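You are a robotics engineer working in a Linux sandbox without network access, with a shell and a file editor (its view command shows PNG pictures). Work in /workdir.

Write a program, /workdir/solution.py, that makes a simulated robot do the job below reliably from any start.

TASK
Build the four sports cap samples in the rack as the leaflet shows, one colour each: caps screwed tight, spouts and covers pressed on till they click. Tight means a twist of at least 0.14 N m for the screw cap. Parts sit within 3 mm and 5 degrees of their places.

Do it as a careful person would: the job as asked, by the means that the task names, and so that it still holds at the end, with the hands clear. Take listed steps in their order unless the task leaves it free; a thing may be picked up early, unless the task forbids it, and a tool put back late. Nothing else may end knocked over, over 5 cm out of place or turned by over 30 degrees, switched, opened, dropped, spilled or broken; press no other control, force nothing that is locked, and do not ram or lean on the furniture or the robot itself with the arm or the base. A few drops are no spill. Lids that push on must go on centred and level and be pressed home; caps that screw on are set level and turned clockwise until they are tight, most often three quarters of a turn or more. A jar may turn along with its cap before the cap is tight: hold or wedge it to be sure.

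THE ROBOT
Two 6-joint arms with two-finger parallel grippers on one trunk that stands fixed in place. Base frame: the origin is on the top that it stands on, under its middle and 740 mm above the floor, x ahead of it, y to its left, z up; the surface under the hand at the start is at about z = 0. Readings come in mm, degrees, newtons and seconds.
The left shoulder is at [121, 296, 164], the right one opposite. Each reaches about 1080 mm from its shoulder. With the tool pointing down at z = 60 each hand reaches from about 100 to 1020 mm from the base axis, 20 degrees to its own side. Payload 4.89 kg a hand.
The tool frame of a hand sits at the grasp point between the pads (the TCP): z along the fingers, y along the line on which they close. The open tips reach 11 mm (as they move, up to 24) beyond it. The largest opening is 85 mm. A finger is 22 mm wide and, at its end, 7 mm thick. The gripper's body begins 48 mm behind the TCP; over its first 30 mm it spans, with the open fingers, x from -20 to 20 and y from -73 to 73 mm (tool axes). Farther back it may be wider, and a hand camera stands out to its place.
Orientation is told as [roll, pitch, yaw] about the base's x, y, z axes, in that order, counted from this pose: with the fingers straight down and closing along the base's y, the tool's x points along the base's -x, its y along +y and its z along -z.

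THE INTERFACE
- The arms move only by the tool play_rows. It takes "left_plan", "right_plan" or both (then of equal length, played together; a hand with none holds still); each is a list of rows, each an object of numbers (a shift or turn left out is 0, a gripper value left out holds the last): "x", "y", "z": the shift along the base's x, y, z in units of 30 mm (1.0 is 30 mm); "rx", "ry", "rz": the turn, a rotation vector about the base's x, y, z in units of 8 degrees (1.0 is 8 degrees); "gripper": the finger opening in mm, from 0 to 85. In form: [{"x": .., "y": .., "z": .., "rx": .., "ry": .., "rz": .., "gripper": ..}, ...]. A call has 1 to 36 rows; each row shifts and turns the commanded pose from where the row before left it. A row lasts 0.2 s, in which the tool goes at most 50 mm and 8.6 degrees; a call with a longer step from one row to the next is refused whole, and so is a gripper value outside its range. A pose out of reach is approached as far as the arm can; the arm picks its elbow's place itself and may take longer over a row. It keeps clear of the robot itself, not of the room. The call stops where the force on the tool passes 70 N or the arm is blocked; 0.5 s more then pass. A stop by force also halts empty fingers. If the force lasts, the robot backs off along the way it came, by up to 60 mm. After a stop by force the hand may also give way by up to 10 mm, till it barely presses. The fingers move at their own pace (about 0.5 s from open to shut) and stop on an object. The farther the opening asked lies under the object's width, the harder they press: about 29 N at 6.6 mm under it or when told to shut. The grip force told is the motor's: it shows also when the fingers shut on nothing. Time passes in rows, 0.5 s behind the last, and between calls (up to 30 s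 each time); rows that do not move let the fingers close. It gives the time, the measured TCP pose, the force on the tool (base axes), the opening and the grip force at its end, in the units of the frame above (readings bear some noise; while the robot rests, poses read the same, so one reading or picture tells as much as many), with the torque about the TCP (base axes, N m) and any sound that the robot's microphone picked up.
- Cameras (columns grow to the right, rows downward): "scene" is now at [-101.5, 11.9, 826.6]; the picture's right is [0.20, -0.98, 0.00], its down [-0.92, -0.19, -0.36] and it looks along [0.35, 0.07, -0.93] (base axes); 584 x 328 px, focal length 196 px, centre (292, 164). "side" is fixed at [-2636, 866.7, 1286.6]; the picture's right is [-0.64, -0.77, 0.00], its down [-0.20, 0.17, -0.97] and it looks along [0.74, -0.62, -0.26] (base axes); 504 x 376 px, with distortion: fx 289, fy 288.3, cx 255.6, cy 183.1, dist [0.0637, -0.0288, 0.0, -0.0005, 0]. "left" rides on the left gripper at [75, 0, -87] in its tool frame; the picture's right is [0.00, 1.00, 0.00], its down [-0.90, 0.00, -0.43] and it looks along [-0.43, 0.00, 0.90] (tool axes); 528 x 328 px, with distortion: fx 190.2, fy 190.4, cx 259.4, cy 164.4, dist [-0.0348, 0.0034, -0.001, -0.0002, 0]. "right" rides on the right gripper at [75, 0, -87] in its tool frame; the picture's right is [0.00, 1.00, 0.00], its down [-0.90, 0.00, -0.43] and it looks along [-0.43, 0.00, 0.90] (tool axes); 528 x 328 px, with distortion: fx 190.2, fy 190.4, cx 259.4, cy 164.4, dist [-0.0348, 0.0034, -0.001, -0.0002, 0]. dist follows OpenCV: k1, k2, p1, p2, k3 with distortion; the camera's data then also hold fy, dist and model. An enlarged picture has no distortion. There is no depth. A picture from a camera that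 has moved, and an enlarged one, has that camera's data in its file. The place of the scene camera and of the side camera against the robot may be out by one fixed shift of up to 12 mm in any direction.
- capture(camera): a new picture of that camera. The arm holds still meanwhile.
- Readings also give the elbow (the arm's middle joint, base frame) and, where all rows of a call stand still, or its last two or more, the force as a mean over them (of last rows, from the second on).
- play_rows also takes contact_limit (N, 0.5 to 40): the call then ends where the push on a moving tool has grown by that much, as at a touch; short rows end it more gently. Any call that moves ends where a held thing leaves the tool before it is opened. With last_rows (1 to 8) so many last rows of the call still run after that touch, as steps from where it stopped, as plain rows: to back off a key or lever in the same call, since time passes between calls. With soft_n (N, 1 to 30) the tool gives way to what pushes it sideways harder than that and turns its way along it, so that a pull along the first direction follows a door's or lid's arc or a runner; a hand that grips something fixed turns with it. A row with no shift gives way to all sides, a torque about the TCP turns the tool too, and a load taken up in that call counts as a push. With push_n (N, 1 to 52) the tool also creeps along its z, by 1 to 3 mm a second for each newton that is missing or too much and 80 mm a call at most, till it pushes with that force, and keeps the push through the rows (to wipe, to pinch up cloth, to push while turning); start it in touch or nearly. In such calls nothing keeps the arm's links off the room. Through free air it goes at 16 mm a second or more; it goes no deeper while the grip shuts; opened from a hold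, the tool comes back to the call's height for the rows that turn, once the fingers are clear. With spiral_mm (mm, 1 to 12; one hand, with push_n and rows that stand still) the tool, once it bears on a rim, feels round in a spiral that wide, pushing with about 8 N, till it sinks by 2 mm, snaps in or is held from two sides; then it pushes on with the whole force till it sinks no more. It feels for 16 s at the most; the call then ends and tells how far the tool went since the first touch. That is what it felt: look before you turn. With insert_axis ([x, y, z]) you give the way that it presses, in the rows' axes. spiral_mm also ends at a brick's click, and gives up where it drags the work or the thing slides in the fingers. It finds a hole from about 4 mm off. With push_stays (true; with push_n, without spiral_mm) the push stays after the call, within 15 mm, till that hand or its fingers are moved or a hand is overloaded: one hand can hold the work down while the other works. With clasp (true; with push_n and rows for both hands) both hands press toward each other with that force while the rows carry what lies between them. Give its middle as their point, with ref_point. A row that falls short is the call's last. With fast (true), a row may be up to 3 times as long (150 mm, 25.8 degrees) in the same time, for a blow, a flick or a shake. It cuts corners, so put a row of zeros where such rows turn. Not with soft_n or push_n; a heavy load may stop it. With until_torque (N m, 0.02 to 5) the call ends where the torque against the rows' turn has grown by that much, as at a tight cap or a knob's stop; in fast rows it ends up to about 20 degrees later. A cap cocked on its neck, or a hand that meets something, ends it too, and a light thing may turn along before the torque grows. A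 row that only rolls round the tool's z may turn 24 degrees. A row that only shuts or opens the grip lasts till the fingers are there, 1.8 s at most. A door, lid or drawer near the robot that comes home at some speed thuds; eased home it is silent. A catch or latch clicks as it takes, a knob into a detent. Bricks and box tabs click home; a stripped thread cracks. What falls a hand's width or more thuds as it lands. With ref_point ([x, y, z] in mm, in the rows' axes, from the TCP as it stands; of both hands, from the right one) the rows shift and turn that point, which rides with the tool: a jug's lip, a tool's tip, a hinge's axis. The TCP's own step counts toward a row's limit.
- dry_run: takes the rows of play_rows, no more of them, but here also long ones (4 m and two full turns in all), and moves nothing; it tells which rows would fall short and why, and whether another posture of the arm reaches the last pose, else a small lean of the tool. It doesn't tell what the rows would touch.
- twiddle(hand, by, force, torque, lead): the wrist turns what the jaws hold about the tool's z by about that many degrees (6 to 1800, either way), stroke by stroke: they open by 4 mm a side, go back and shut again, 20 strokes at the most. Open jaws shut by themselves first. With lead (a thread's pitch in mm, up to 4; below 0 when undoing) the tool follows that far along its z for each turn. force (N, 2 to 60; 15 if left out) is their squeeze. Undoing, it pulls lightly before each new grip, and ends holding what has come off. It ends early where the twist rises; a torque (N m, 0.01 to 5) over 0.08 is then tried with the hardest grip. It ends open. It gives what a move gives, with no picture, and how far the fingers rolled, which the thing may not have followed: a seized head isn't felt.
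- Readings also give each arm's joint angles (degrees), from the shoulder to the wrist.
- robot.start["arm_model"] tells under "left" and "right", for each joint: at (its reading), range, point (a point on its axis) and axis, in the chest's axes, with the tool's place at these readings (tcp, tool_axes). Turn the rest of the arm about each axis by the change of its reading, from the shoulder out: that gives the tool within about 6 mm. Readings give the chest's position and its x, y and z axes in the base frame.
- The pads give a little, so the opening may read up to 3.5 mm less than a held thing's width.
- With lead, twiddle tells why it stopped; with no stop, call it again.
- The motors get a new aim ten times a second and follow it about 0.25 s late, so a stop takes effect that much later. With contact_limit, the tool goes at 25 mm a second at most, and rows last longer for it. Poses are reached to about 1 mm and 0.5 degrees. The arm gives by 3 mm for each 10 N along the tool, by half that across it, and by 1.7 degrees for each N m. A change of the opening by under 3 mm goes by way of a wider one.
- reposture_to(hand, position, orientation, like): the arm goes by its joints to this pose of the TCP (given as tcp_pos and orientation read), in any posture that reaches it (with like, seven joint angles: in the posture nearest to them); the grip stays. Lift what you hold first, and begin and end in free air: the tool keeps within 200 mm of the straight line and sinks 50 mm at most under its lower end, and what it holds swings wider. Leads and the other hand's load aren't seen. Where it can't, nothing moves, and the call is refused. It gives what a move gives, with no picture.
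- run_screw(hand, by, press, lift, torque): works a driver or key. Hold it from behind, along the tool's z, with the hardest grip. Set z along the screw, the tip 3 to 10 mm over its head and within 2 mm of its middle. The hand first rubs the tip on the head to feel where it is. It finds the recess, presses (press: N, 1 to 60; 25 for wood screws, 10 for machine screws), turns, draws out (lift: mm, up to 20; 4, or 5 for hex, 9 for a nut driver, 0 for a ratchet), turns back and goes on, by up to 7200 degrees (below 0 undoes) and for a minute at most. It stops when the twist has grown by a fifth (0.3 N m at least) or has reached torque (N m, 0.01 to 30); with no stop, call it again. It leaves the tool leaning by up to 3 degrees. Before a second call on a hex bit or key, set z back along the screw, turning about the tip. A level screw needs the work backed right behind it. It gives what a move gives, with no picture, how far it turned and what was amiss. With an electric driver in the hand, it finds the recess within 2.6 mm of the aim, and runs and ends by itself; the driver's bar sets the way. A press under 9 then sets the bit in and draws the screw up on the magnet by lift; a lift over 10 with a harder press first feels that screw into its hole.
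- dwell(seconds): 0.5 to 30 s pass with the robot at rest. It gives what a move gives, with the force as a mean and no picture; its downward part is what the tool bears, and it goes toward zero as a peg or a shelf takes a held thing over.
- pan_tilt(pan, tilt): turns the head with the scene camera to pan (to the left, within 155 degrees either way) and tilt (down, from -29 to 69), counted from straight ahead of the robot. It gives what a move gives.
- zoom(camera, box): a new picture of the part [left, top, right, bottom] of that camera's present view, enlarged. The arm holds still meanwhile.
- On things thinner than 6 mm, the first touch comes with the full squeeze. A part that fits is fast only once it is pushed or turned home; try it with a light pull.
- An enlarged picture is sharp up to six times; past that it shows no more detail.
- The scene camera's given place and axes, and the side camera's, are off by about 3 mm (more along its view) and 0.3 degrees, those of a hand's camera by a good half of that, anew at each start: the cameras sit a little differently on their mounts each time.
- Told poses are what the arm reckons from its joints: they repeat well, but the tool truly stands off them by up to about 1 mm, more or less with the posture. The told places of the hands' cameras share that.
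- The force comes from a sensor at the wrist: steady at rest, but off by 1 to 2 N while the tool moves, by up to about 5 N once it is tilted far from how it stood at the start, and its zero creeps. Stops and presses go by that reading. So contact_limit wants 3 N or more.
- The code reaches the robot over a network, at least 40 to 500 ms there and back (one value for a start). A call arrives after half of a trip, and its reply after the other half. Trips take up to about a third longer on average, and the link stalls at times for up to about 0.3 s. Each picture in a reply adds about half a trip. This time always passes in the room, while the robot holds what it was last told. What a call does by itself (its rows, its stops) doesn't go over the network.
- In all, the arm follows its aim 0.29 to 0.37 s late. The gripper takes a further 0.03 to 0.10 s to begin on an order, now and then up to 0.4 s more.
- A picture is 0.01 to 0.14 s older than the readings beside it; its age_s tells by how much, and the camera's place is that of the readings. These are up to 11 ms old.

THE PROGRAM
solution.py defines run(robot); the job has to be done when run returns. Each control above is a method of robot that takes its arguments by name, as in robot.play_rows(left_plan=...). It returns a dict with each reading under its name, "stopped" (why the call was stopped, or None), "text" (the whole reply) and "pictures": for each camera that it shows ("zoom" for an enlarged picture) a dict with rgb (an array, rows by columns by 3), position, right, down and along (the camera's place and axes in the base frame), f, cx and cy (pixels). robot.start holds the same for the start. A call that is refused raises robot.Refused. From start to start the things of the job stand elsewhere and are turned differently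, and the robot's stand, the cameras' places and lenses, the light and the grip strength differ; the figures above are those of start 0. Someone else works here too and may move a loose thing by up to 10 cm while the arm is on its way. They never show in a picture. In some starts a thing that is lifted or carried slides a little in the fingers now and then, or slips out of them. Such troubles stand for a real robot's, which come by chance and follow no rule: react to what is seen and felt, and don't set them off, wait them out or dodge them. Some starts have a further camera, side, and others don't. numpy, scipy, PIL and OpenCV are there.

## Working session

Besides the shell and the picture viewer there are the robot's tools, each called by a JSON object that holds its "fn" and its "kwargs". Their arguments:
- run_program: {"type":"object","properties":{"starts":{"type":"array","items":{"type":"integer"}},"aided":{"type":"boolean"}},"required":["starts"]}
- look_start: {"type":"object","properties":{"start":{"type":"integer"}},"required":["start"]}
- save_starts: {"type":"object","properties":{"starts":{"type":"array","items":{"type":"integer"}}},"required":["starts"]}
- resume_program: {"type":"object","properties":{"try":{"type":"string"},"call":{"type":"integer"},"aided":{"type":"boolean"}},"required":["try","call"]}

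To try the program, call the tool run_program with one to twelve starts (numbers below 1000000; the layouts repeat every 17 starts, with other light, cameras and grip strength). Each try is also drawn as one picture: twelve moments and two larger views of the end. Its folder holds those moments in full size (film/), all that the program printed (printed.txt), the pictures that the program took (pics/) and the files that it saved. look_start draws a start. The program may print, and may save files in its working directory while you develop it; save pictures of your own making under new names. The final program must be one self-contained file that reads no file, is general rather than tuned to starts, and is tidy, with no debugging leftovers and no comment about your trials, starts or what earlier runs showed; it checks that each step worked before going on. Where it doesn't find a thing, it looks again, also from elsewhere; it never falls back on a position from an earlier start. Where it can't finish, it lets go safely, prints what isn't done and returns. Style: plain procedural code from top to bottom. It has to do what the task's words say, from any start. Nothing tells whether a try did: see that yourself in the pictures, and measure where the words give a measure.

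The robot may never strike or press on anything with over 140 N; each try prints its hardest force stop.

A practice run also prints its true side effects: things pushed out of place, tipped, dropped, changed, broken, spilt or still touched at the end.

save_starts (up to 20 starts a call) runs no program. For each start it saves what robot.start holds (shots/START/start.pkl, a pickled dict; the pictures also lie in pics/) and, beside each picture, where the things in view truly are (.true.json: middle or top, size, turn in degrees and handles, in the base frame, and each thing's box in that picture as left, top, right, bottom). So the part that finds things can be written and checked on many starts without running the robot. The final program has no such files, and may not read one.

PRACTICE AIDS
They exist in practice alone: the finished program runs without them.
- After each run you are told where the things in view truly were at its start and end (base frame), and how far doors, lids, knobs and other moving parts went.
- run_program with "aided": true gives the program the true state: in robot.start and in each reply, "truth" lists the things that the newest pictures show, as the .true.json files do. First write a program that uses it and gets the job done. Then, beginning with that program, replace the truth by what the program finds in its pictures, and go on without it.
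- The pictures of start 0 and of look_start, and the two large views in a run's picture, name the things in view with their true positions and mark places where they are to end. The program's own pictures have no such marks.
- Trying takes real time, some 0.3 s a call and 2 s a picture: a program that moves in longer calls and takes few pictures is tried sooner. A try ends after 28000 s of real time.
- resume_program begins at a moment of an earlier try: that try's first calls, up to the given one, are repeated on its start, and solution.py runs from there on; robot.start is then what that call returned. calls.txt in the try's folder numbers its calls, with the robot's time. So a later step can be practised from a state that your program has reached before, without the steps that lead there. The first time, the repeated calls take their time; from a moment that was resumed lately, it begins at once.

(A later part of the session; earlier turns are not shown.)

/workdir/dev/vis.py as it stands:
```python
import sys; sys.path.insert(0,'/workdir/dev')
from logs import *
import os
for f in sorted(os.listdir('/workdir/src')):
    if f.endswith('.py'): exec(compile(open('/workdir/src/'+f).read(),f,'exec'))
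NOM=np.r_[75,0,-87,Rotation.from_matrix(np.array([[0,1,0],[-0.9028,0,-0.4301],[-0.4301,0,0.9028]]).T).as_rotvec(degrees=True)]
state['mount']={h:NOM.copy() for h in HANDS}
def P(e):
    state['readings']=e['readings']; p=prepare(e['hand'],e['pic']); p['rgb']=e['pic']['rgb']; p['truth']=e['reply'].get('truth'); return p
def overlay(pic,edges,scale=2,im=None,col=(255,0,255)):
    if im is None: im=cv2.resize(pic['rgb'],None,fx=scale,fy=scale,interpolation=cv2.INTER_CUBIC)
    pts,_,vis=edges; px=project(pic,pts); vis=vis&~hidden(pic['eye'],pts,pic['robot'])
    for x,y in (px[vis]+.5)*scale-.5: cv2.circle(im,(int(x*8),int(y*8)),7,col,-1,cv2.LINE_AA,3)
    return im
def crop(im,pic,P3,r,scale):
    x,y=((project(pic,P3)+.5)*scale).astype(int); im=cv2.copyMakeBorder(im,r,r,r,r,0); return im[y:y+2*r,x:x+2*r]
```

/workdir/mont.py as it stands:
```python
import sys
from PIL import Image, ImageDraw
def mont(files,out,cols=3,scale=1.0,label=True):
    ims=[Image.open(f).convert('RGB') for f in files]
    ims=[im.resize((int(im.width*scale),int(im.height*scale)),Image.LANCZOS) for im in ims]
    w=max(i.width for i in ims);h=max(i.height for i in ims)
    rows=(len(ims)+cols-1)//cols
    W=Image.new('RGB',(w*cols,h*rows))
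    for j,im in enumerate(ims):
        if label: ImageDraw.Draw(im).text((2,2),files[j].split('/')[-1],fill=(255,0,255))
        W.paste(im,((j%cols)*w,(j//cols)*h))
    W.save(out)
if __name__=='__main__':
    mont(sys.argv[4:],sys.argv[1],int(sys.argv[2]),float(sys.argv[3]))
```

View /tmp/covers.png

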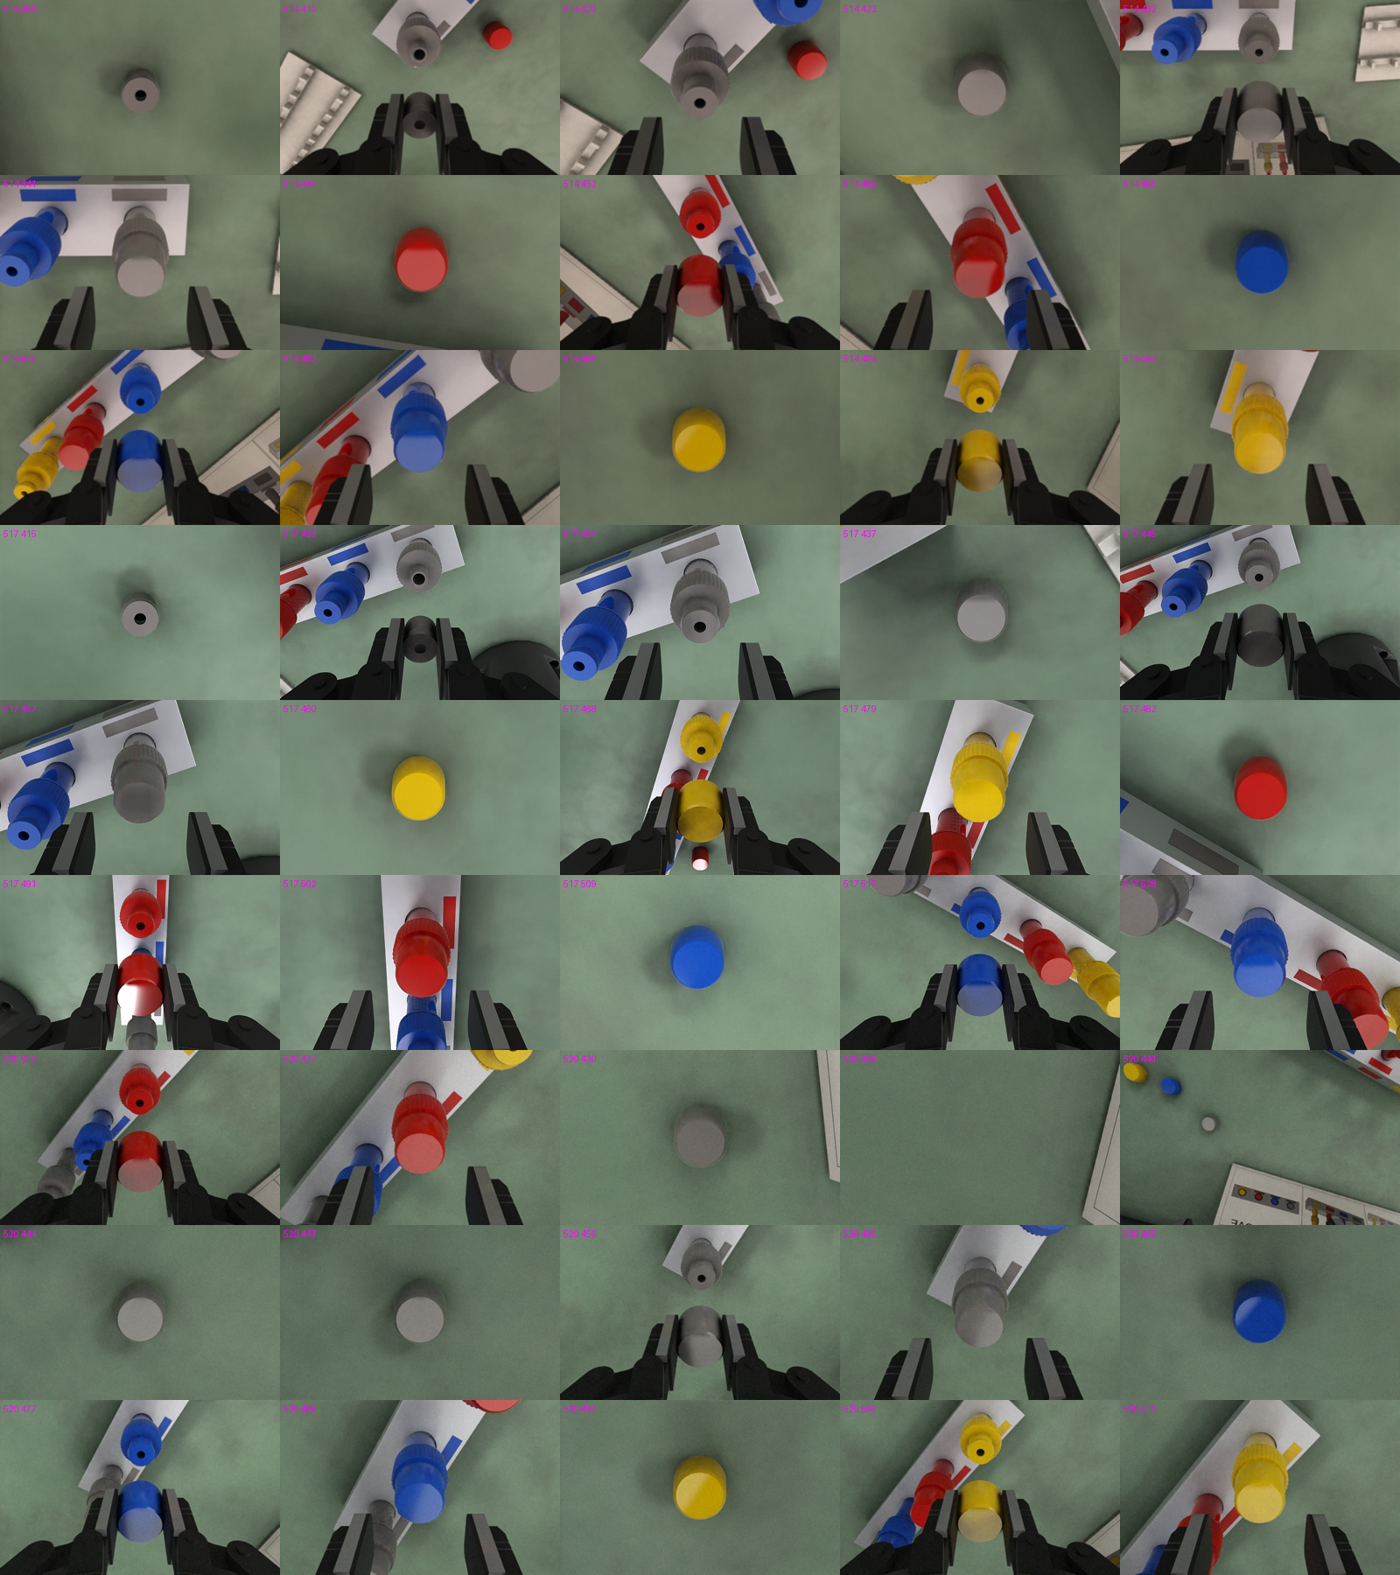

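{"fn": "run_program", "kwargs": {"starts": [518,519,521,522,524,70311,145872,238904,417665,590127,733458,901233]}}

```text
start 518: the program ran to its end; ended at 1029 s after 484 calls; force stops 0; side effects: none; picture: runs/040_start518/film.png
truly, at the start (base frame, mm): sample rack middle [371.0, 213.0, 21.0], turned -37.0 degrees; preform middle [265.0, 428.0, 24.0], turned -58.0 degrees; preform middle [213.0, 514.0, 24.0], turned -58.0 degrees; preform middle [292.0, 385.0, 24.0], turned -58.0 degrees; preform middle [239.0, 471.0, 24.0], turned -58.0 degrees; screw cap middle [173.0, -171.0, 17.0], turned 93.0 degrees; spout middle [411.0, -146.0, 9.0], turned 24.0 degrees; dust cover middle [214.0, 62.0, 12.0], turned -179.0 degrees; screw cap middle [322.0, -22.0, 17.0], turned 7.0 degrees; dust cover middle [42.0, -112.0, 12.0], turned -148.0 degrees; screw cap middle [188.0, 206.0, 17.0], turned 1.0 degrees; dust cover middle [453.0, 29.0, 12.0], turned -7.0 degrees; screw cap middle [160.0, 79.0, 17.0], turned 112.0 degrees; dust cover middle [347.0, -207.0, 12.0], turned 46.0 degrees; leaflet middle [642.0, 104.0, 133.0], turned -97.0 degrees
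truly, at the end (base frame, mm): sample rack middle [369.0, 215.0, 21.0], turned -37.0 degrees; preform middle [290.0, 275.0, 55.0], turned 80.0 degrees; preform middle [343.0, 235.0, 55.0], turned 157.0 degrees; preform middle [395.0, 195.0, 55.0], turned -170.0 degrees; preform middle [448.0, 155.0, 55.0], turned -42.0 degrees; screw cap middle [290.0, 275.0, 102.0], turned -176.0 degrees; spout middle [290.0, 275.0, 113.0], turned -78.0 degrees; dust cover middle [290.0, 275.0, 116.0], turned -173.0 degrees; screw cap middle [343.0, 235.0, 102.0], turned 158.0 degrees; dust cover middle [343.0, 235.0, 116.0], turned 44.0 degrees; screw cap middle [395.0, 195.0, 102.0], turned -129.0 degrees; dust cover middle [395.0, 195.0, 116.0], turned 57.0 degrees; dust cover middle [448.0, 155.0, 116.0], turned 121.0 degrees
yellow cover: the fingers did not get it
yellow cover: things are not where they were
All four samples are built.

start 519: the program ran to its end; ended at 1192 s after 519 calls; force stops 0; side effects: none; picture: runs/040_start519/film.png
truly, at the start (base frame, mm): sample rack middle [310.0, 13.0, 21.0], turned -90.0 degrees; preform middle [277.0, 362.0, 24.0], turned -85.0 degrees; preform middle [269.0, 463.0, 24.0], turned -85.0 degrees; preform middle [281.0, 312.0, 24.0], turned -85.0 degrees; preform middle [273.0, 413.0, 24.0], turned -85.0 degrees; screw cap middle [230.0, -10.0, 17.0], turned 122.0 degrees; spout middle [422.0, -275.0, 9.0], turned -35.0 degrees; dust cover middle [236.0, 119.0, 12.0], turned -124.0 degrees; dust cover middle [222.0, -83.0, 12.0], turned -70.0 degrees; screw cap middle [276.0, -471.0, 17.0], turned -152.0 degrees; spout middle [377.0, 13.0, 9.0], turned 100.0 degrees; dust cover middle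 [233.0, -402.0, 12.0], turned 64.0 degrees; screw cap middle [125.0, 43.0, 17.0], turned -46.0 degrees; spout middle [351.0, -271.0, 9.0], turned 176.0 degrees; dust cover middle [380.0, -133.0, 12.0], turned 158.0 degrees; leaflet middle [599.0, 122.0, 133.0], turned -82.0 degrees
truly, at the end (base frame, mm): sample rack middle [310.0, 13.0, 21.0], turned -90.0 degrees; preform middle [310.0, 113.0, 55.0], turned 165.0 degrees; preform middle [310.0, 47.0, 55.0], turned 137.0 degrees; preform middle [309.0, -20.0, 55.0], turned 165.0 degrees; preform middle [310.0, -86.0, 55.0], turned 74.0 degrees; screw cap middle [310.0, 113.0, 102.0], turned 25.0 degrees; spout middle [310.0, 113.0, 113.0], turned -176.0 degrees; dust cover middle [310.0, 113.0, 116.0], turned -144.0 degrees; screw cap middle [310.0, 47.0, 102.0], turned 114.0 degrees; dust cover middle [310.0, 47.0, 116.0], turned 0.0 degrees; screw cap middle [309.0, -20.0, 102.0], turned -8.0 degrees; spout middle [309.0, -20.0, 113.0], turned 71.0 degrees; dust cover middle [309.0, -20.0, 116.0], turned -176.0 degrees; screw cap middle [310.0, -86.0, 102.0], turned -169.0 degrees; spout middle [310.0, -86.0, 113.0], turned 76.0 degrees; dust cover middle [310.0, -86.0, 116.0], turned -162.0 degrees
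All four samples are built.

start 521: the program ran to its end; ended at 1038 s after 489 calls; force stops 0; side effects: none; picture: runs/040_start521/film.png
truly, at the start (base frame, mm): sample rack middle [263.0, 267.0, 21.0], turned 3.0 degrees; preform middle [354.0, 437.0, 24.0], turned -56.0 degrees; preform middle [297.0, 520.0, 24.0], turned -56.0 degrees; preform middle [382.0, 395.0, 24.0], turned -56.0 degrees; preform middle [325.0, 479.0, 24.0], turned -56.0 degrees; dust cover middle [228.0, 138.0, 12.0], turned -131.0 degrees; screw cap middle [417.0, -112.0, 17.0], turned 115.0 degrees; dust cover middle [302.0, 108.0, 12.0], turned 71.0 degrees; screw cap middle [379.0, 134.0, 17.0], turned -45.0 degrees; dust cover middle [362.0, -232.0, 12.0], turned 129.0 degrees; spout middle [376.0, 58.0, 9.0], turned -142.0 degrees; dust cover middle [247.0, -200.0, 12.0], turned -127.0 degrees; leaflet middle [655.0, 87.0, 133.0], turned -87.0 degrees; preform cradle middle [341.0, 458.0, 12.0], turned -56.0 degrees
truly, at the end (base frame, mm): sample rack middle [264.0, 268.0, 21.0], turned 3.0 degrees; preform middle [165.0, 263.0, 55.0], turned -39.0 degrees; preform middle [231.0, 266.0, 55.0], turned -11.0 degrees; preform middle [297.0, 270.0, 55.0], turned 132.0 degrees; preform middle [362.0, 274.0, 55.0], turned 171.0 degrees; screw cap middle [165.0, 263.0, 102.0], turned 96.0 degrees; dust cover middle [165.0, 263.0, 116.0], turned -109.0 degrees; screw cap middle [231.0, 266.0, 102.0], turned -68.0 degrees; dust cover middle [231.0, 266.0, 116.0], turned 153.0 degrees; screw cap middle [297.0, 270.0, 102.0], turned 101.0 degrees; dust cover middle [362.0, 274.0, 116.0], turned -73.0 degrees
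All four samples are built.

start 522: the program ran to its end; ended at 1084 s after 499 calls; force stops 0; side effects: none; picture: runs/040_start522/film.png
truly, at the start (base frame, mm): sample rack middle [140.0, 130.0, 21.0], turned 169.0 degrees; preform middle [260.0, 314.0, 24.0], turned -62.0 degrees; preform middle [212.0, 404.0, 24.0], turned -62.0 degrees; preform middle [283.0, 270.0, 24.0], turned -62.0 degrees; preform middle [236.0, 359.0, 24.0], turned -62.0 degrees; screw cap middle [311.0, -1.0, 17.0], turned 0.0 degrees; spout middle [331.0, -65.0, 9.0], turned 13.0 degrees; dust cover middle [470.0, 32.0, 12.0], turned -163.0 degrees; screw cap middle [394.0, -100.0, 17.0], turned -48.0 degrees; dust cover middle [381.0, -333.0, 12.0], turned -39.0 degrees; screw cap middle [74.0, -160.0, 17.0], turned 67.0 degrees; dust cover middle [395.0, 10.0, 12.0], turned 7.0 degrees; screw cap middle [87.0, -69.0, 17.0], turned 66.0 degrees; spout middle [209.0, -303.0, 9.0], turned -39.0 degrees; leaflet middle [634.0, 49.0, 133.0], turned -89.0 degrees
truly, at the end (base frame, mm): sample rack middle [137.0, 131.0, 21.0], turned 169.0 degrees; preform middle [234.0, 113.0, 55.0], turned 141.0 degrees; preform middle [169.0, 125.0, 55.0], turned 126.0 degrees; preform middle [104.0, 137.0, 55.0], turned -132.0 degrees; preform middle [40.0, 149.0, 55.0], turned -84.0 degrees; screw cap middle [234.0, 113.0, 102.0], turned -48.0 degrees; dust cover middle [234.0, 113.0, 116.0], turned 97.0 degrees; screw cap middle [169.0, 125.0, 102.0], turned 77.0 degrees; dust cover middle [169.0, 125.0, 116.0], turned 160.0 degrees; screw cap middle [104.0, 137.0, 102.0], turned 89.0 degrees; dust cover middle [104.0, 137.0, 116.0], turned -126.0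 degrees; screw cap middle [40.0, 149.0, 102.0], turned 40.0 degrees; dust cover middle [40.0, 149.0, 116.0], turned 145.0 degrees
red cap: the fingers did not get it
red cap: things are not where they were
red cover: it had slid in the fingers
All four samples are built.

start 524: the program ran to its end; ended at 974 s after 461 calls; force stops 0; side effects: none; picture: runs/040_start524/film.png
truly, at the start (base frame, mm): sample rack middle [227.0, 64.0, 21.0], turned -91.0 degrees; preform middle [379.0, 388.0, 24.0], turned -63.0 degrees; preform middle [333.0, 477.0, 24.0], turned -63.0 degrees; preform middle [402.0, 343.0, 24.0], turned -63.0 degrees; preform middle [356.0, 433.0, 24.0], turned -63.0 degrees; screw cap middle [340.0, 88.0, 17.0], turned -6.0 degrees; dust cover middle [285.0, -120.0, 12.0], turned 109.0 degrees; screw cap middle [150.0, -198.0, 17.0], turned 93.0 degrees; dust cover middle [397.0, 2.0, 12.0], turned -37.0 degrees; dust cover middle [272.0, -178.0, 12.0], turned 118.0 degrees; screw cap middle [301.0, -47.0, 17.0], turned -171.0 degrees; dust cover middle [291.0, 31.0, 12.0], turned 87.0 degrees; leaflet middle [552.0, 2.0, 133.0], turned -89.0 degrees; preform cradle middle [369.0, 411.0, 12.0], turned -63.0 degrees
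truly, at the end (base frame, mm): sample rack middle [226.0, 65.0, 21.0], turned -92.0 degrees; preform middle [229.0, 164.0, 55.0], turned 135.0 degrees; preform middle [227.0, 98.0, 55.0], turned 132.0 degrees; preform middle [225.0, 32.0, 55.0], turned 74.0 degrees; preform middle [224.0, -34.0, 55.0], turned 68.0 degrees; screw cap middle [229.0, 164.0, 102.0], turned -38.0 degrees; dust cover middle [229.0, 164.0, 116.0], turned 147.0 degrees; screw cap middle [227.0, 98.0, 102.0], turned -145.0 degrees; dust cover middle [227.0, 98.0, 116.0], turned 31.0 degrees; screw cap middle [225.0, 32.0, 102.0], turned 66.0 degrees; dust cover middle [225.0, 32.0, 116.0], turned 147.0 degrees; screw cap middle [224.0, -34.0, 102.0], turned 6.0 degrees; dust cover middle [224.0, -34.0, 116.0], turned 35.0 degrees
blue cap: the fingers did not get it
blue cap: things are not where they were
All four samples are built.

start 70311: the program ran to its end; ended at 1117 s after 456 calls; force stops 0; side effects: none; picture: runs/040_start70311/film.png
truly, at the start (base frame, mm): sample rack middle [352.0, 42.0, 21.0], turned -180.0 degrees; preform middle [310.0, 317.0, 24.0], turned -104.0 degrees; preform middle [334.0, 415.0, 24.0], turned -104.0 degrees; preform middle [298.0, 268.0, 24.0], turned -104.0 degrees; preform middle [322.0, 366.0, 24.0], turned -104.0 degrees; screw cap middle [339.0, -301.0, 17.0], turned -66.0 degrees; spout middle [344.0, -196.0, 9.0], turned -24.0 degrees; dust cover middle [489.0, -129.0, 12.0], turned 148.0 degrees; screw cap middle [277.0, -258.0, 17.0], turned 1.0 degrees; dust cover middle [88.0, -86.0, 12.0], turned 174.0 degrees; screw cap middle [483.0, -327.0, 17.0], turned 131.0 degrees; spout middle [333.0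, -115.0, 9.0], turned 6.0 degrees; dust cover middle [179.0, -19.0, 12.0], turned -120.0 degrees; screw cap middle [204.0, -240.0, 17.0], turned -85.0 degrees; spout middle [347.0, -369.0, 9.0], turned 34.0 degrees; dust cover middle [333.0, -57.0, 12.0], turned 162.0 degrees
truly, at the end (base frame, mm): sample rack middle [349.0, 42.0, 21.0], turned -180.0 degrees; preform middle [448.0, 42.0, 55.0], turned 165.0 degrees; preform middle [382.0, 42.0, 55.0], turned -118.0 degrees; preform middle [316.0, 42.0, 55.0], turned -58.0 degrees; preform middle [250.0, 42.0, 55.0], turned -12.0 degrees; screw cap middle [448.0, 42.0, 102.0], turned 16.0 degrees; spout middle [448.0, 42.0, 113.0], turned -84.0 degrees; dust cover middle [448.0, 42.0, 116.0], turned -151.0 degrees; screw cap middle [382.0, 42.0, 102.0], turned -115.0 degrees; dust cover middle [382.0, 42.0, 116.0], turned 155.0 degrees; screw cap middle [316.0, 42.0, 102.0], turned -126.0 degrees; spout middle [316.0, 42.0, 113.0], turned -53.0 degrees; dust cover middle [316.0, 42.0, 116.0], turned -150.0 degrees; dust cover middle [250.0, 42.0, 116.0], turned 147.0 degrees
yellow cover: the fingers did not get it
yellow cover: things are not where they were
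All four samples are built.

start 145872: the program ran to its end; ended at 983 s after 471 calls; force stops 0; side effects: none; picture: runs/040_start145872/film.png
truly, at the start (base frame, mm): sample rack middle [140.0, 130.0, 21.0], turned 169.0 degrees; preform middle [260.0, 314.0, 24.0], turned -62.0 degrees; preform middle [212.0, 404.0, 24.0], turned -62.0 degrees; preform middle [283.0, 270.0, 24.0], turned -62.0 degrees; preform middle [236.0, 359.0, 24.0], turned -62.0 degrees; screw cap middle [311.0, -1.0, 17.0], turned 0.0 degrees; dust cover middle [470.0, 32.0, 12.0], turned -163.0 degrees; screw cap middle [394.0, -100.0, 17.0], turned -48.0 degrees; dust cover middle [381.0, -333.0, 12.0], turned -39.0 degrees; screw cap middle [74.0, -160.0, 17.0], turned 67.0 degrees; dust cover middle [395.0, 10.0, 12.0], turned 7.0 degrees; screw cap middle [87.0, -69.0, 17.0], turned 66.0 degrees; leaflet middle [634.0, 49.0, 133.0], turned -89.0 degrees
truly, at the end (base frame, mm): sample rack middle [136.0, 131.0, 21.0], turned 169.0 degrees; preform middle [233.0, 112.0, 55.0], turned 99.0 degrees; preform middle [168.0, 125.0, 55.0], turned 127.0 degrees; preform middle [103.0, 137.0, 55.0], turned -119.0 degrees; preform middle [38.0, 150.0, 55.0], turned -82.0 degrees; dust cover middle [233.0, 112.0, 116.0], turned 96.0 degrees; dust cover middle [168.0, 125.0, 116.0], turned 80.0 degrees; screw cap middle [103.0, 137.0, 102.0], turned 0.0 degrees; dust cover middle [103.0, 137.0, 116.0], turned -124.0 degrees; screw cap middle [38.0, 150.0, 102.0], turned 27.0 degrees; dust cover middle [38.0, 150.0, 116.0], turned 134.0 degrees
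red cap: the fingers did not get it
red cap: things are not where they were
All four samples are built.

start 238904: the program ran to its end; ended at 963 s after 450 calls; force stops 0; side effects: none; picture: runs/040_start238904/film.png
truly, at the start (base frame, mm): sample rack middle [359.0, 180.0, 21.0], turned -111.0 degrees; preform middle [256.0, 462.0, 24.0], turned -69.0 degrees; preform middle [220.0, 556.0, 24.0], turned -69.0 degrees; preform middle [273.0, 415.0, 24.0], turned -69.0 degrees; preform middle [237.0, 510.0, 24.0], turned -69.0 degrees; screw cap middle [119.0, -142.0, 17.0], turned 48.0 degrees; screw cap middle [40.0, 85.0, 17.0], turned 4.0 degrees; dust cover middle [353.0, -120.0, 12.0], turned -49.0 degrees; spout middle [478.0, -148.0, 9.0], turned 9.0 degrees; dust cover middle [426.0, -92.0, 12.0], turned -68.0 degrees; leaflet middle [613.0, 134.0, 133.0], turned -90.0 degrees
truly, at the end (base frame, mm): sample rack middle [360.0, 181.0, 21.0], turned -111.0 degrees; preform middle [395.0, 274.0, 55.0], turned 176.0 degrees; preform middle [372.0, 212.0, 55.0], turned 148.0 degrees; preform middle [348.0, 151.0, 55.0], turned 23.0 degrees; preform middle [325.0, 89.0, 55.0], turned 26.0 degrees; screw cap middle [395.0, 274.0, 102.0], turned -137.0 degrees; dust cover middle [395.0, 274.0, 116.0], turned 97.0 degrees; screw cap middle [372.0, 212.0, 102.0], turned -5.0 degrees; dust cover middle [372.0, 212.0, 116.0], turned -21.0 degrees; spout middle [348.0, 151.0, 113.0], turned 169.0 degrees; dust cover middle [325.0, 89.0, 116.0], turned 32.0 degrees
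All four samples are built.

start 417665: the program ran to its end; ended at 1190 s after 561 calls; force stops 0; side effects: none; picture: runs/040_start417665/film.png
truly, at the start (base frame, mm): sample rack middle [310.0, 13.0, 21.0], turned -90.0 degrees; preform middle [277.0, 362.0, 24.0], turned -85.0 degrees; preform middle [269.0, 463.0, 24.0], turned -85.0 degrees; preform middle [281.0, 313.0, 24.0], turned -85.0 degrees; preform middle [273.0, 413.0, 24.0], turned -85.0 degrees; screw cap middle [230.0, -10.0, 17.0], turned 123.0 degrees; dust cover middle [236.0, 119.0, 12.0], turned -124.0 degrees; dust cover middle [222.0, -83.0, 12.0], turned -70.0 degrees; screw cap middle [125.0, 43.0, 17.0], turned -46.0 degrees; dust cover middle [380.0, -133.0, 12.0], turned 158.0 degrees; leaflet middle [599.0, 122.0, 133.0], turned -82.0 degrees
truly, at the end (base frame, mm): sample rack middle [309.0, 13.0, 21.0], turned -90.0 degrees; preform middle [310.0, 113.0, 55.0], turned 168.0 degrees; preform middle [309.0, 46.0, 55.0], turned 136.0 degrees; preform middle [309.0, -19.0, 55.0], turned 17.0 degrees; preform middle [310.0, -86.0, 55.0], turned 73.0 degrees; dust cover middle [310.0, 113.0, 116.0], turned -144.0 degrees; screw cap middle [309.0, 46.0, 102.0], turned 108.0 degrees; dust cover middle [309.0, 46.0, 116.0], turned 0.0 degrees; screw cap middle [310.0, -20.0, 102.0], turned -14.0 degrees; dust cover middle [310.0, -20.0, 116.0], turned -36.0 degrees; screw cap middle [310.0, -86.0, 102.0], turned 91.0 degrees; dust cover middle [310.0, -86.0, 116.0], turned -172.0 degrees
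red preform: stopped in row 19 (left hand): the held thing left the tool; the commanded pose is now the measured one
grey preform: stopped in row 7 (left hand): the held thing left the tool; the commanded pose is now the measured one
red cover: stopped in row 12 (left hand): the held thing left the tool; the commanded pose is now the measured one
All four samples are built.

start 590127: the program ran to its end; ended at 2481 s after 805 calls; force stops 0; side effects: none; picture: runs/040_start590127/film.png
truly, at the start (base frame, mm): sample rack middle [413.0, 169.0, 21.0], turned 88.0 degrees; preform middle [204.0, 159.0, 24.0], turned -59.0 degrees; preform middle [151.0, 245.0, 24.0], turned -59.0 degrees; preform middle [230.0, 116.0, 24.0], turned -59.0 degrees; preform middle [177.0, 203.0, 24.0], turned -59.0 degrees; screw cap middle [309.0, -334.0, 17.0], turned -68.0 degrees; dust cover middle [339.0, -251.0, 12.0], turned -17.0 degrees; screw cap middle [303.0, -160.0, 17.0], turned 132.0 degrees; dust cover middle [361.0, -83.0, 12.0], turned -167.0 degrees; screw cap middle [330.0, 172.0, 17.0], turned -42.0 degrees; dust cover middle [410.0, -468.0, 12.0], turned 54.0 degrees; dust cover middle [383.0, -183.0, 12.0], turned 171.0 degrees; leaflet middle [579.0, -105.0, 133.0], turned -84.0 degrees
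truly, at the end (base frame, mm): sample rack middle [413.0, 168.0, 21.0], turned 88.0 degrees; preform middle [412.0, 135.0, 55.0], turned 145.0 degrees; preform middle [413.0, 201.0, 55.0], turned 3.0 degrees; preform middle [416.0, 266.0, 55.0], turned -118.0 degrees; screw cap middle [309.0, -334.0, 17.0], turned -68.0 degrees; dust cover middle [339.0, -251.0, 12.0], turned -17.0 degrees; screw cap middle [412.0, 135.0, 102.0], turned 53.0 degrees; dust cover middle [412.0, 135.0, 116.0], turned 180.0 degrees; screw cap middle [413.0, 201.0, 102.0], turned -131.0 degrees; dust cover middle [414.0, 201.0, 116.0], turned -57.0 degrees; screw cap middle [416.0, 266.0, 102.0], turned 23.0 degrees; dust cover middle [416.0, 266.0, 116.0], turned 69.0 degrees
grey preform: stopped in row 7 (right hand): the held thing left the tool; the commanded pose is now the measured one
grey preform: things are not where they were
grey preform: things are not where they were
grey preform: things are not where they were
grey preform: things are not where they were
grey preform: things are not where they were
grey preform: things are not where they were
grey preform: things are not where they were
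grey preform: things are not where they were
grey preform: things are not where they were
grey preform: things are not where they were
grey preform: things are not where they were
grey preform: things are not where they were
grey preform: things are not where they were
grey preform: things are not where they were
grey preform: things are not where they were
grey preform: things are not where they were
grey preform: things are not where they were
grey preform: things are not where they were
grey preform: stopped in row 14 (left hand): the held thing left the tool; the commanded pose is now the measured one
grey preform: no hand can reach it
yellow preform: the fingers did not get it
yellow preform: the fingers did not get it
yellow preform: things are not where they were
yellow preform: the fingers did not get it
yellow preform: it is not in its slot
yellow cap: it had slid in the fingers
Not done: grey preform, grey cap, grey spout, grey cover

start 733458: the program ran to its end; ended at 934 s after 450 calls; force stops 0; side effects: none; picture: runs/040_start733458/film.png
truly, at the start (base frame, mm): sample rack middle [285.0, 14.0, 21.0], turned 86.0 degrees; preform middle [206.0, 258.0, 24.0], turned -101.0 degrees; preform middle [225.0, 357.0, 24.0], turned -101.0 degrees; preform middle [197.0, 209.0, 24.0], turned -101.0 degrees; preform middle [215.0, 308.0, 24.0], turned -101.0 degrees; screw cap middle [567.0, -234.0, 17.0], turned -75.0 degrees; dust cover middle [483.0, -87.0, 12.0], turned 19.0 degrees; screw cap middle [309.0, -375.0, 17.0], turned -66.0 degrees; spout middle [443.0, 78.0, 9.0], turned 36.0 degrees; dust cover middle [448.0, -264.0, 12.0], turned -157.0 degrees; screw cap middle [370.0, -61.0, 17.0], turned -170.0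 degrees; spout middle [384.0, 99.0, 9.0], turned -33.0 degrees; dust cover middle [404.0, 0.0, 12.0], turned 156.0 degrees; screw cap middle [191.0, -9.0, 17.0], turned 71.0 degrees; dust cover middle [448.0, -325.0, 12.0], turned -157.0 degrees; leaflet middle [635.0, 90.0, 133.0], turned -88.0 degrees
truly, at the end (base frame, mm): sample rack middle [285.0, 14.0, 21.0], turned 86.0 degrees; preform middle [283.0, -19.0, 55.0], turned 133.0 degrees; preform middle [287.0, 47.0, 55.0], turned 97.0 degrees; preform middle [291.0, 113.0, 55.0], turned 163.0 degrees; screw cap middle [279.0, -85.0, 102.0], turned -107.0 degrees; dust cover middle [279.0, -85.0, 116.0], turned 43.0 degrees; spout middle [284.0, -20.0, 113.0], turned 2.0 degrees; dust cover middle [284.0, -20.0, 116.0], turned 59.0 degrees; screw cap middle [287.0, 47.0, 102.0], turned -49.0 degrees; spout middle [287.0, 47.0, 113.0], turned -75.0 degrees; dust cover middle [287.0, 47.0, 116.0], turned -177.0 degrees; screw cap middle [291.0, 112.0, 102.0], turned -119.0 degrees; dust cover middle [291.0, 112.0, 116.0], turned -20.0 degrees
All four samples are built.

start 901233: the program ran to its end; ended at 992 s after 483 calls; force stops 0; side effects: none; picture: runs/040_start901233/film.png
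truly, at the start (base frame, mm): sample rack middle [140.0, 130.0, 21.0], turned 169.0 degrees; preform middle [260.0, 314.0, 24.0], turned -62.0 degrees; preform middle [212.0, 404.0, 24.0], turned -62.0 degrees; preform middle [283.0, 270.0, 24.0], turned -62.0 degrees; preform middle [236.0, 359.0, 24.0], turned -62.0 degrees; screw cap middle [311.0, -1.0, 17.0], turned 0.0 degrees; spout middle [331.0, -65.0, 9.0], turned 13.0 degrees; dust cover middle [470.0, 32.0, 12.0], turned -163.0 degrees; screw cap middle [394.0, -100.0, 17.0], turned -48.0 degrees; dust cover middle [381.0, -333.0, 12.0], turned -39.0 degrees; screw cap middle [74.0, -160.0, 17.0], turned 67.0 degrees; dust cover middle [395.0, 10.0, 12.0], turned 7.0 degrees; screw cap middle [87.0, -69.0, 17.0], turned 66.0 degrees; spout middle [209.0, -303.0, 9.0], turned -39.0 degrees; leaflet middle [634.0, 49.0, 133.0], turned -89.0 degrees; preform cradle middle [249.0, 337.0, 12.0], turned -62.0 degrees
truly, at the end (base frame, mm): sample rack middle [137.0, 131.0, 21.0], turned 169.0 degrees; preform middle [104.0, 138.0, 55.0], turned -149.0 degrees; preform middle [39.0, 150.0, 55.0], turned -86.0 degrees; screw cap middle [233.0, 113.0, 102.0], turned -40.0 degrees; spout middle [233.0, 113.0, 113.0], turned 43.0 degrees; dust cover middle [233.0, 113.0, 116.0], turned -140.0 degrees; screw cap middle [169.0, 125.0, 102.0], turned -157.0 degrees; dust cover middle [169.0, 125.0, 116.0], turned -178.0 degrees; screw cap middle [104.0, 138.0, 102.0], turned -43.0 degrees; dust cover middle [104.0, 138.0, 116.0], turned 105.0 degrees; screw cap middle [39.0, 150.0, 102.0], turned 40.0 degrees; dust cover middle [39.0, 150.0, 116.0], turned 145.0 degrees
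grey cover: the fingers did not get it
grey cover: things are not where they were
All four samples are built.
```

```bash
cd /workdir
ls runs/040_start590127/pics | tr '\n' ' '; echo; cat dev/told.py | head -40; cat dev/rec.py | head -80; cat dev/mkresume.py | head -40
```

```text
000_left.json 000_left.png 000_right.json 000_right.png 000_scene.json 000_scene.png 009_zoom.json 009_zoom.png 013_zoom.json 013_zoom.png 017_zoom.json 017_zoom.png 020_zoom.json 020_zoom.png 030_zoom.json 030_zoom.png 034_zoom.json 034_zoom.png 039_zoom.json 039_zoom.png 043_zoom.json 043_zoom.png 046_zoom.json 046_zoom.png 051_zoom.json 051_zoom.png 061_zoom.json 061_zoom.png 072_zoom.json 072_zoom.png 079_zoom.json 079_zoom.png 083_zoom.json 083_zoom.png 086_zoom.json 086_zoom.png 090_zoom.json 090_zoom.png 099_zoom.json 099_zoom.png 111_zoom.json 111_zoom.png 115_zoom.json 115_zoom.png 124_zoom.json 124_zoom.png 128_zoom.json 128_zoom.png 131_zoom.json 131_zoom.png 135_zoom.json 135_zoom.png 138_zoom.json 138_zoom.png 142_zoom.json 142_zoom.png 145_zoom.json 145_zoom.png 149_zoom.json 149_zoom.png 152_zoom.json 152_zoom.png 156_zoom.json 156_zoom.png 162_zoom.json 162_zoom.png 165_zoom.json 165_zoom.png 171_zoom.json 171_zoom.png 174_zoom.json 174_zoom.png 177_zoom.json 177_zoom.png 181_zoom.json 181_zoom.png 188_zoom.json 188_zoom.png 191_zoom.json 191_zoom.png 195_zoom.json 195_zoom.png 198_zoom.json 198_zoom.png 202_zoom.json 202_zoom.png 205_zoom.json 205_zoom.png 208_zoom.json 208_zoom.png 212_zoom.json 212_zoom.png 215_zoom.json 215_zoom.png 218_zoom.json 218_zoom.png 222_zoom.json 222_zoom.png 225_zoom.json 225_zoom.png 228_zoom.json 228_zoom.png 232_zoom.json 232_zoom.png 235_zoom.json 235_zoom.png 238_zoom.json 238_zoom.png 242_zoom.json 242_zoom.png 245_zoom.json 245_zoom.png 248_zoom.json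 248_zoom.png 252_zoom.json 252_zoom.png 255_zoom.json 255_zoom.png 258_zoom.json 258_zoom.png 262_zoom.json 262_zoom.png 265_zoom.json 265_zoom.png 268_zoom.json 268_zoom.png 272_zoom.json 272_zoom.png 275_zoom.json 275_zoom.png 278_zoom.json 278_zoom.png 282_zoom.json 282_zoom.png 285_zoom.json 285_zoom.png 288_zoom.json 288_zoom.png 291_zoom.json 291_zoom.png 295_zoom.json 295_zoom.png 303_zoom.json 303_zoom.png 306_zoom.json 306_zoom.png 310_zoom.json 310_zoom.png 313_zoom.json 313_zoom.png 316_zoom.json 316_zoom.png 326_zoom.json 326_zoom.png 329_zoom.json 329_zoom.png 332_zoom.json 332_zoom.png 336_zoom.json 336_zoom.png 340_zoom.json 340_zoom.png 343_zoom.json 343_zoom.png 346_zoom.json 346_zoom.png 350_zoom.json 350_zoom.png 353_zoom.json 353_zoom.png 356_zoom.json 356_zoom.png 359_zoom.json 359_zoom.png 363_zoom.json 363_zoom.png 366_zoom.json 366_zoom.png 369_zoom.json 369_zoom.png 372_zoom.json 372_zoom.png 375_zoom.json 375_zoom.png 378_zoom.json 378_zoom.png 382_zoom.json 382_zoom.png 385_zoom.json 385_zoom.png 388_zoom.json 388_zoom.png 391_zoom.json 391_zoom.png 396_zoom.json 396_zoom.png 399_zoom.json 399_zoom.png 402_zoom.json 402_zoom.png 406_zoom.json 406_zoom.png 412_zoom.json 412_zoom.png 415_zoom.json 415_zoom.png 418_zoom.json 418_zoom.png 422_zoom.json 422_zoom.png 425_zoom.json 425_zoom.png 440_zoom.json 440_zoom.png 449_zoom.json 449_zoom.png 453_zoom.json 453_zoom.png 456_zoom.json 456_zoom.png 459_zoom.json 459_zoom.png 466_zoom.json 466_zoom.png 474_zoom.json 474_zoom.png 477_zoom.json 477_zoom.png 484_zoom.json 484_zoom.png 488_zoom.json 488_zoom.png 492_zoom.json 492_zoom.png 495_zoom.json 495_zoom.png 498_zoom.json 498_zoom.png 504_zoom.json 504_zoom.png 507_zoom.json 507_zoom.png 510_zoom.json 510_zoom.png 513_zoom.json 513_zoom.png 520_zoom.json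 520_zoom.png 523_zoom.json 523_zoom.png 526_zoom.json 526_zoom.png 529_zoom.json 529_zoom.png 533_zoom.json 533_zoom.png 542_zoom.json 542_zoom.png 545_zoom.json 545_zoom.png 548_zoom.json 548_zoom.png 563_zoom.json 563_zoom.png 571_zoom.json 571_zoom.png 581_zoom.json 581_zoom.png 584_zoom.json 584_zoom.png 592_zoom.json 592_zoom.png 620_zoom.json 620_zoom.png 623_zoom.json 623_zoom.png 632_zoom.json 632_zoom.png 660_zoom.json 660_zoom.png 663_zoom.json 663_zoom.png 682_zoom.json 682_zoom.png 690_zoom.json 690_zoom.png 700_zoom.json 700_zoom.png 708_zoom.json 708_zoom.png 737_zoom.json 737_zoom.png 740_zoom.json 740_zoom.png 748_zoom.json 748_zoom.png 758_zoom.json 758_zoom.png 761_zoom.json 761_zoom.png 769_zoom.json 769_zoom.png 780_zoom.json 780_zoom.png 784_zoom.json 784_zoom.png 792_zoom.json 792_zoom.png 801_zoom.json 801_zoom.png 804_zoom.json 804_zoom.png 812_zoom.json 812_zoom.png 823_zoom.json 823_zoom.png 826_zoom.json 826_zoom.png 834_zoom.json 834_zoom.png 843_zoom.json 843_zoom.png 847_zoom.json 847_zoom.png 856_zoom.json 856_zoom.png 865_zoom.json 865_zoom.png 
# pictures of a final-build try, with the told camera pose and no robot mask
import sys,json; sys.path.insert(0,'/workdir/dev')
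from vis import *
def fresh():
    state.update(aim={}, boxes={}, loose={}, slots={}, built=[], held=None, troubles=0)
def told(path):
    j=json.load(open(path+'.json')); rgb=cv2.imread(path+'.png')[:,:,::-1].copy()
    state['readings']={f'{h}_{k}':v for h in HANDS for k,v in (('tcp_pos',[0,0,0]),('orientation',[0,0,0]),('opening',85),('joint angles',[-155,-15,0,68,53,90,0]))}
    p=prepare('right',dict(j,rgb=rgb)); p['eye']=np.array(j['position']); p['axes']=np.array([j['right'],j['down'],j['along']]).T; p['rgb']=rgb
    return p

# ---- dev recorder
import pickle,time,copy,inspect,traceback
LOG=[]
import builtins
DEVF=open('dev.txt','w')
def dprint(*a,**k): builtins.print(*a,**k,file=DEVF,flush=True)
def print(*a,**k):
    dprint('!! call',state.get('calls'),*a,**k)
    if any(w in str(a) for w in('Traceback','Not done','All four','end clock')): builtins.print(*[str(x)[-900:] for x in a],**k)
_order=order
def order(name,**k):
    state['calls']=state.get('calls',0)+1
    r=_order(name,**k)
    if r.get('heard') and 'snap' not in str(r['heard']): dprint('  HEARD',r['heard'],'call',state['calls'])
    if name in('zoom','capture'):
        tag=[f.function for f in inspect.stack(0)[1:7]]
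        rr={a:b for a,b in r.items() if a!='pictures'}
        rr['pictures']={n:{**p,'rgb':cv2.imencode('.png',np.asarray(p['rgb']))[1]} for n,p in r['pictures'].items()}
        LOG.append(dict(tag=tag,note=state.get('note'),hand=k.get('camera'),box=k.get('box'),reply=rr,call=state['calls'],
            readings={a:b for a,b in state['readings'].items() if a not in('pictures','text','truth')},
            state=copy.deepcopy({a:b for a,b in state.items() if a not in('robot','readings','truth')})))
    if 'truth' in r: state['truth']=r['truth']
    return r
def dump(): pickle.dump(LOG,open('log.pkl','wb'))
_run=run
def run(robot):
    try: _run(robot)
    except Exception: print(traceback.format_exc())
    print('end clock',state['readings']['clock'],'calls',state['calls'],'cpu',round(time.process_time()))
    dump()
# usage: mkresume.py try call [body.py] -> /tmp/resume.py (an extra file for build.sh dev)
import sys,pickle,base64,zlib
L=pickle.load(open('/workdir/runs/'+sys.argv[1]+'/log.pkl','rb')); e=[e for e in L if e['call']==int(sys.argv[2])][0]
blob=base64.b64encode(zlib.compress(pickle.dumps(e['state']))).decode()
body=open(sys.argv[3]).read() if len(sys.argv)>3 else 'def resumed(): build_all()\n'
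open('/tmp/resume.py','w').write(f'''
import base64,zlib
def _run(robot):
    state.update(pickle.loads(zlib.decompress(base64.b64decode("{blob}"))))
    state.update(robot=robot,readings=robot.start)
    if "left_tcp_pos" not in robot.start: state["readings"]=robot.dwell(seconds=0.5)
    robot.start["pictures"]={{h:robot.capture(camera=h)["pictures"][h] for h in HANDS}}
    state.setdefault("random",np.random.default_rng(1)); state.setdefault("troubles",0)
    resumed()
'''+body)
```

View /workdir/runs/040_start590127/film.png

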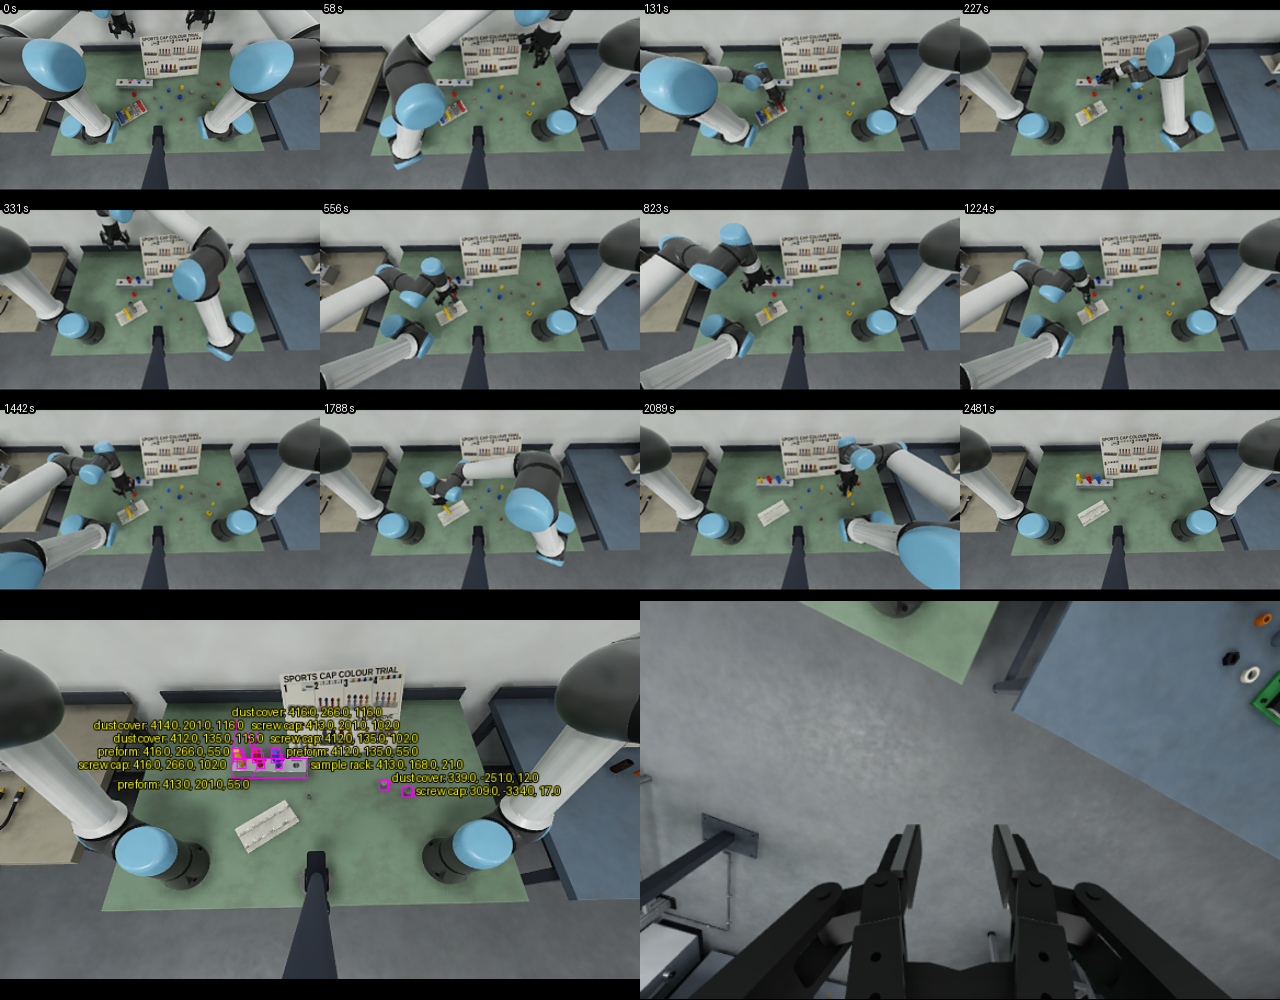

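```bash
cd /workdir; D=runs/040_start590127/pics; python3 mont.py /tmp/m.png 5 0.5 $(for n in 115 124 128 131 135 138 142 145 149 152 156 162 165 171 174 177 181 188 191 195 422 425 440 449 453 456 459 466 474 477; do echo $D/${n}_zoom.png; done)
```

```text
(no output)
```

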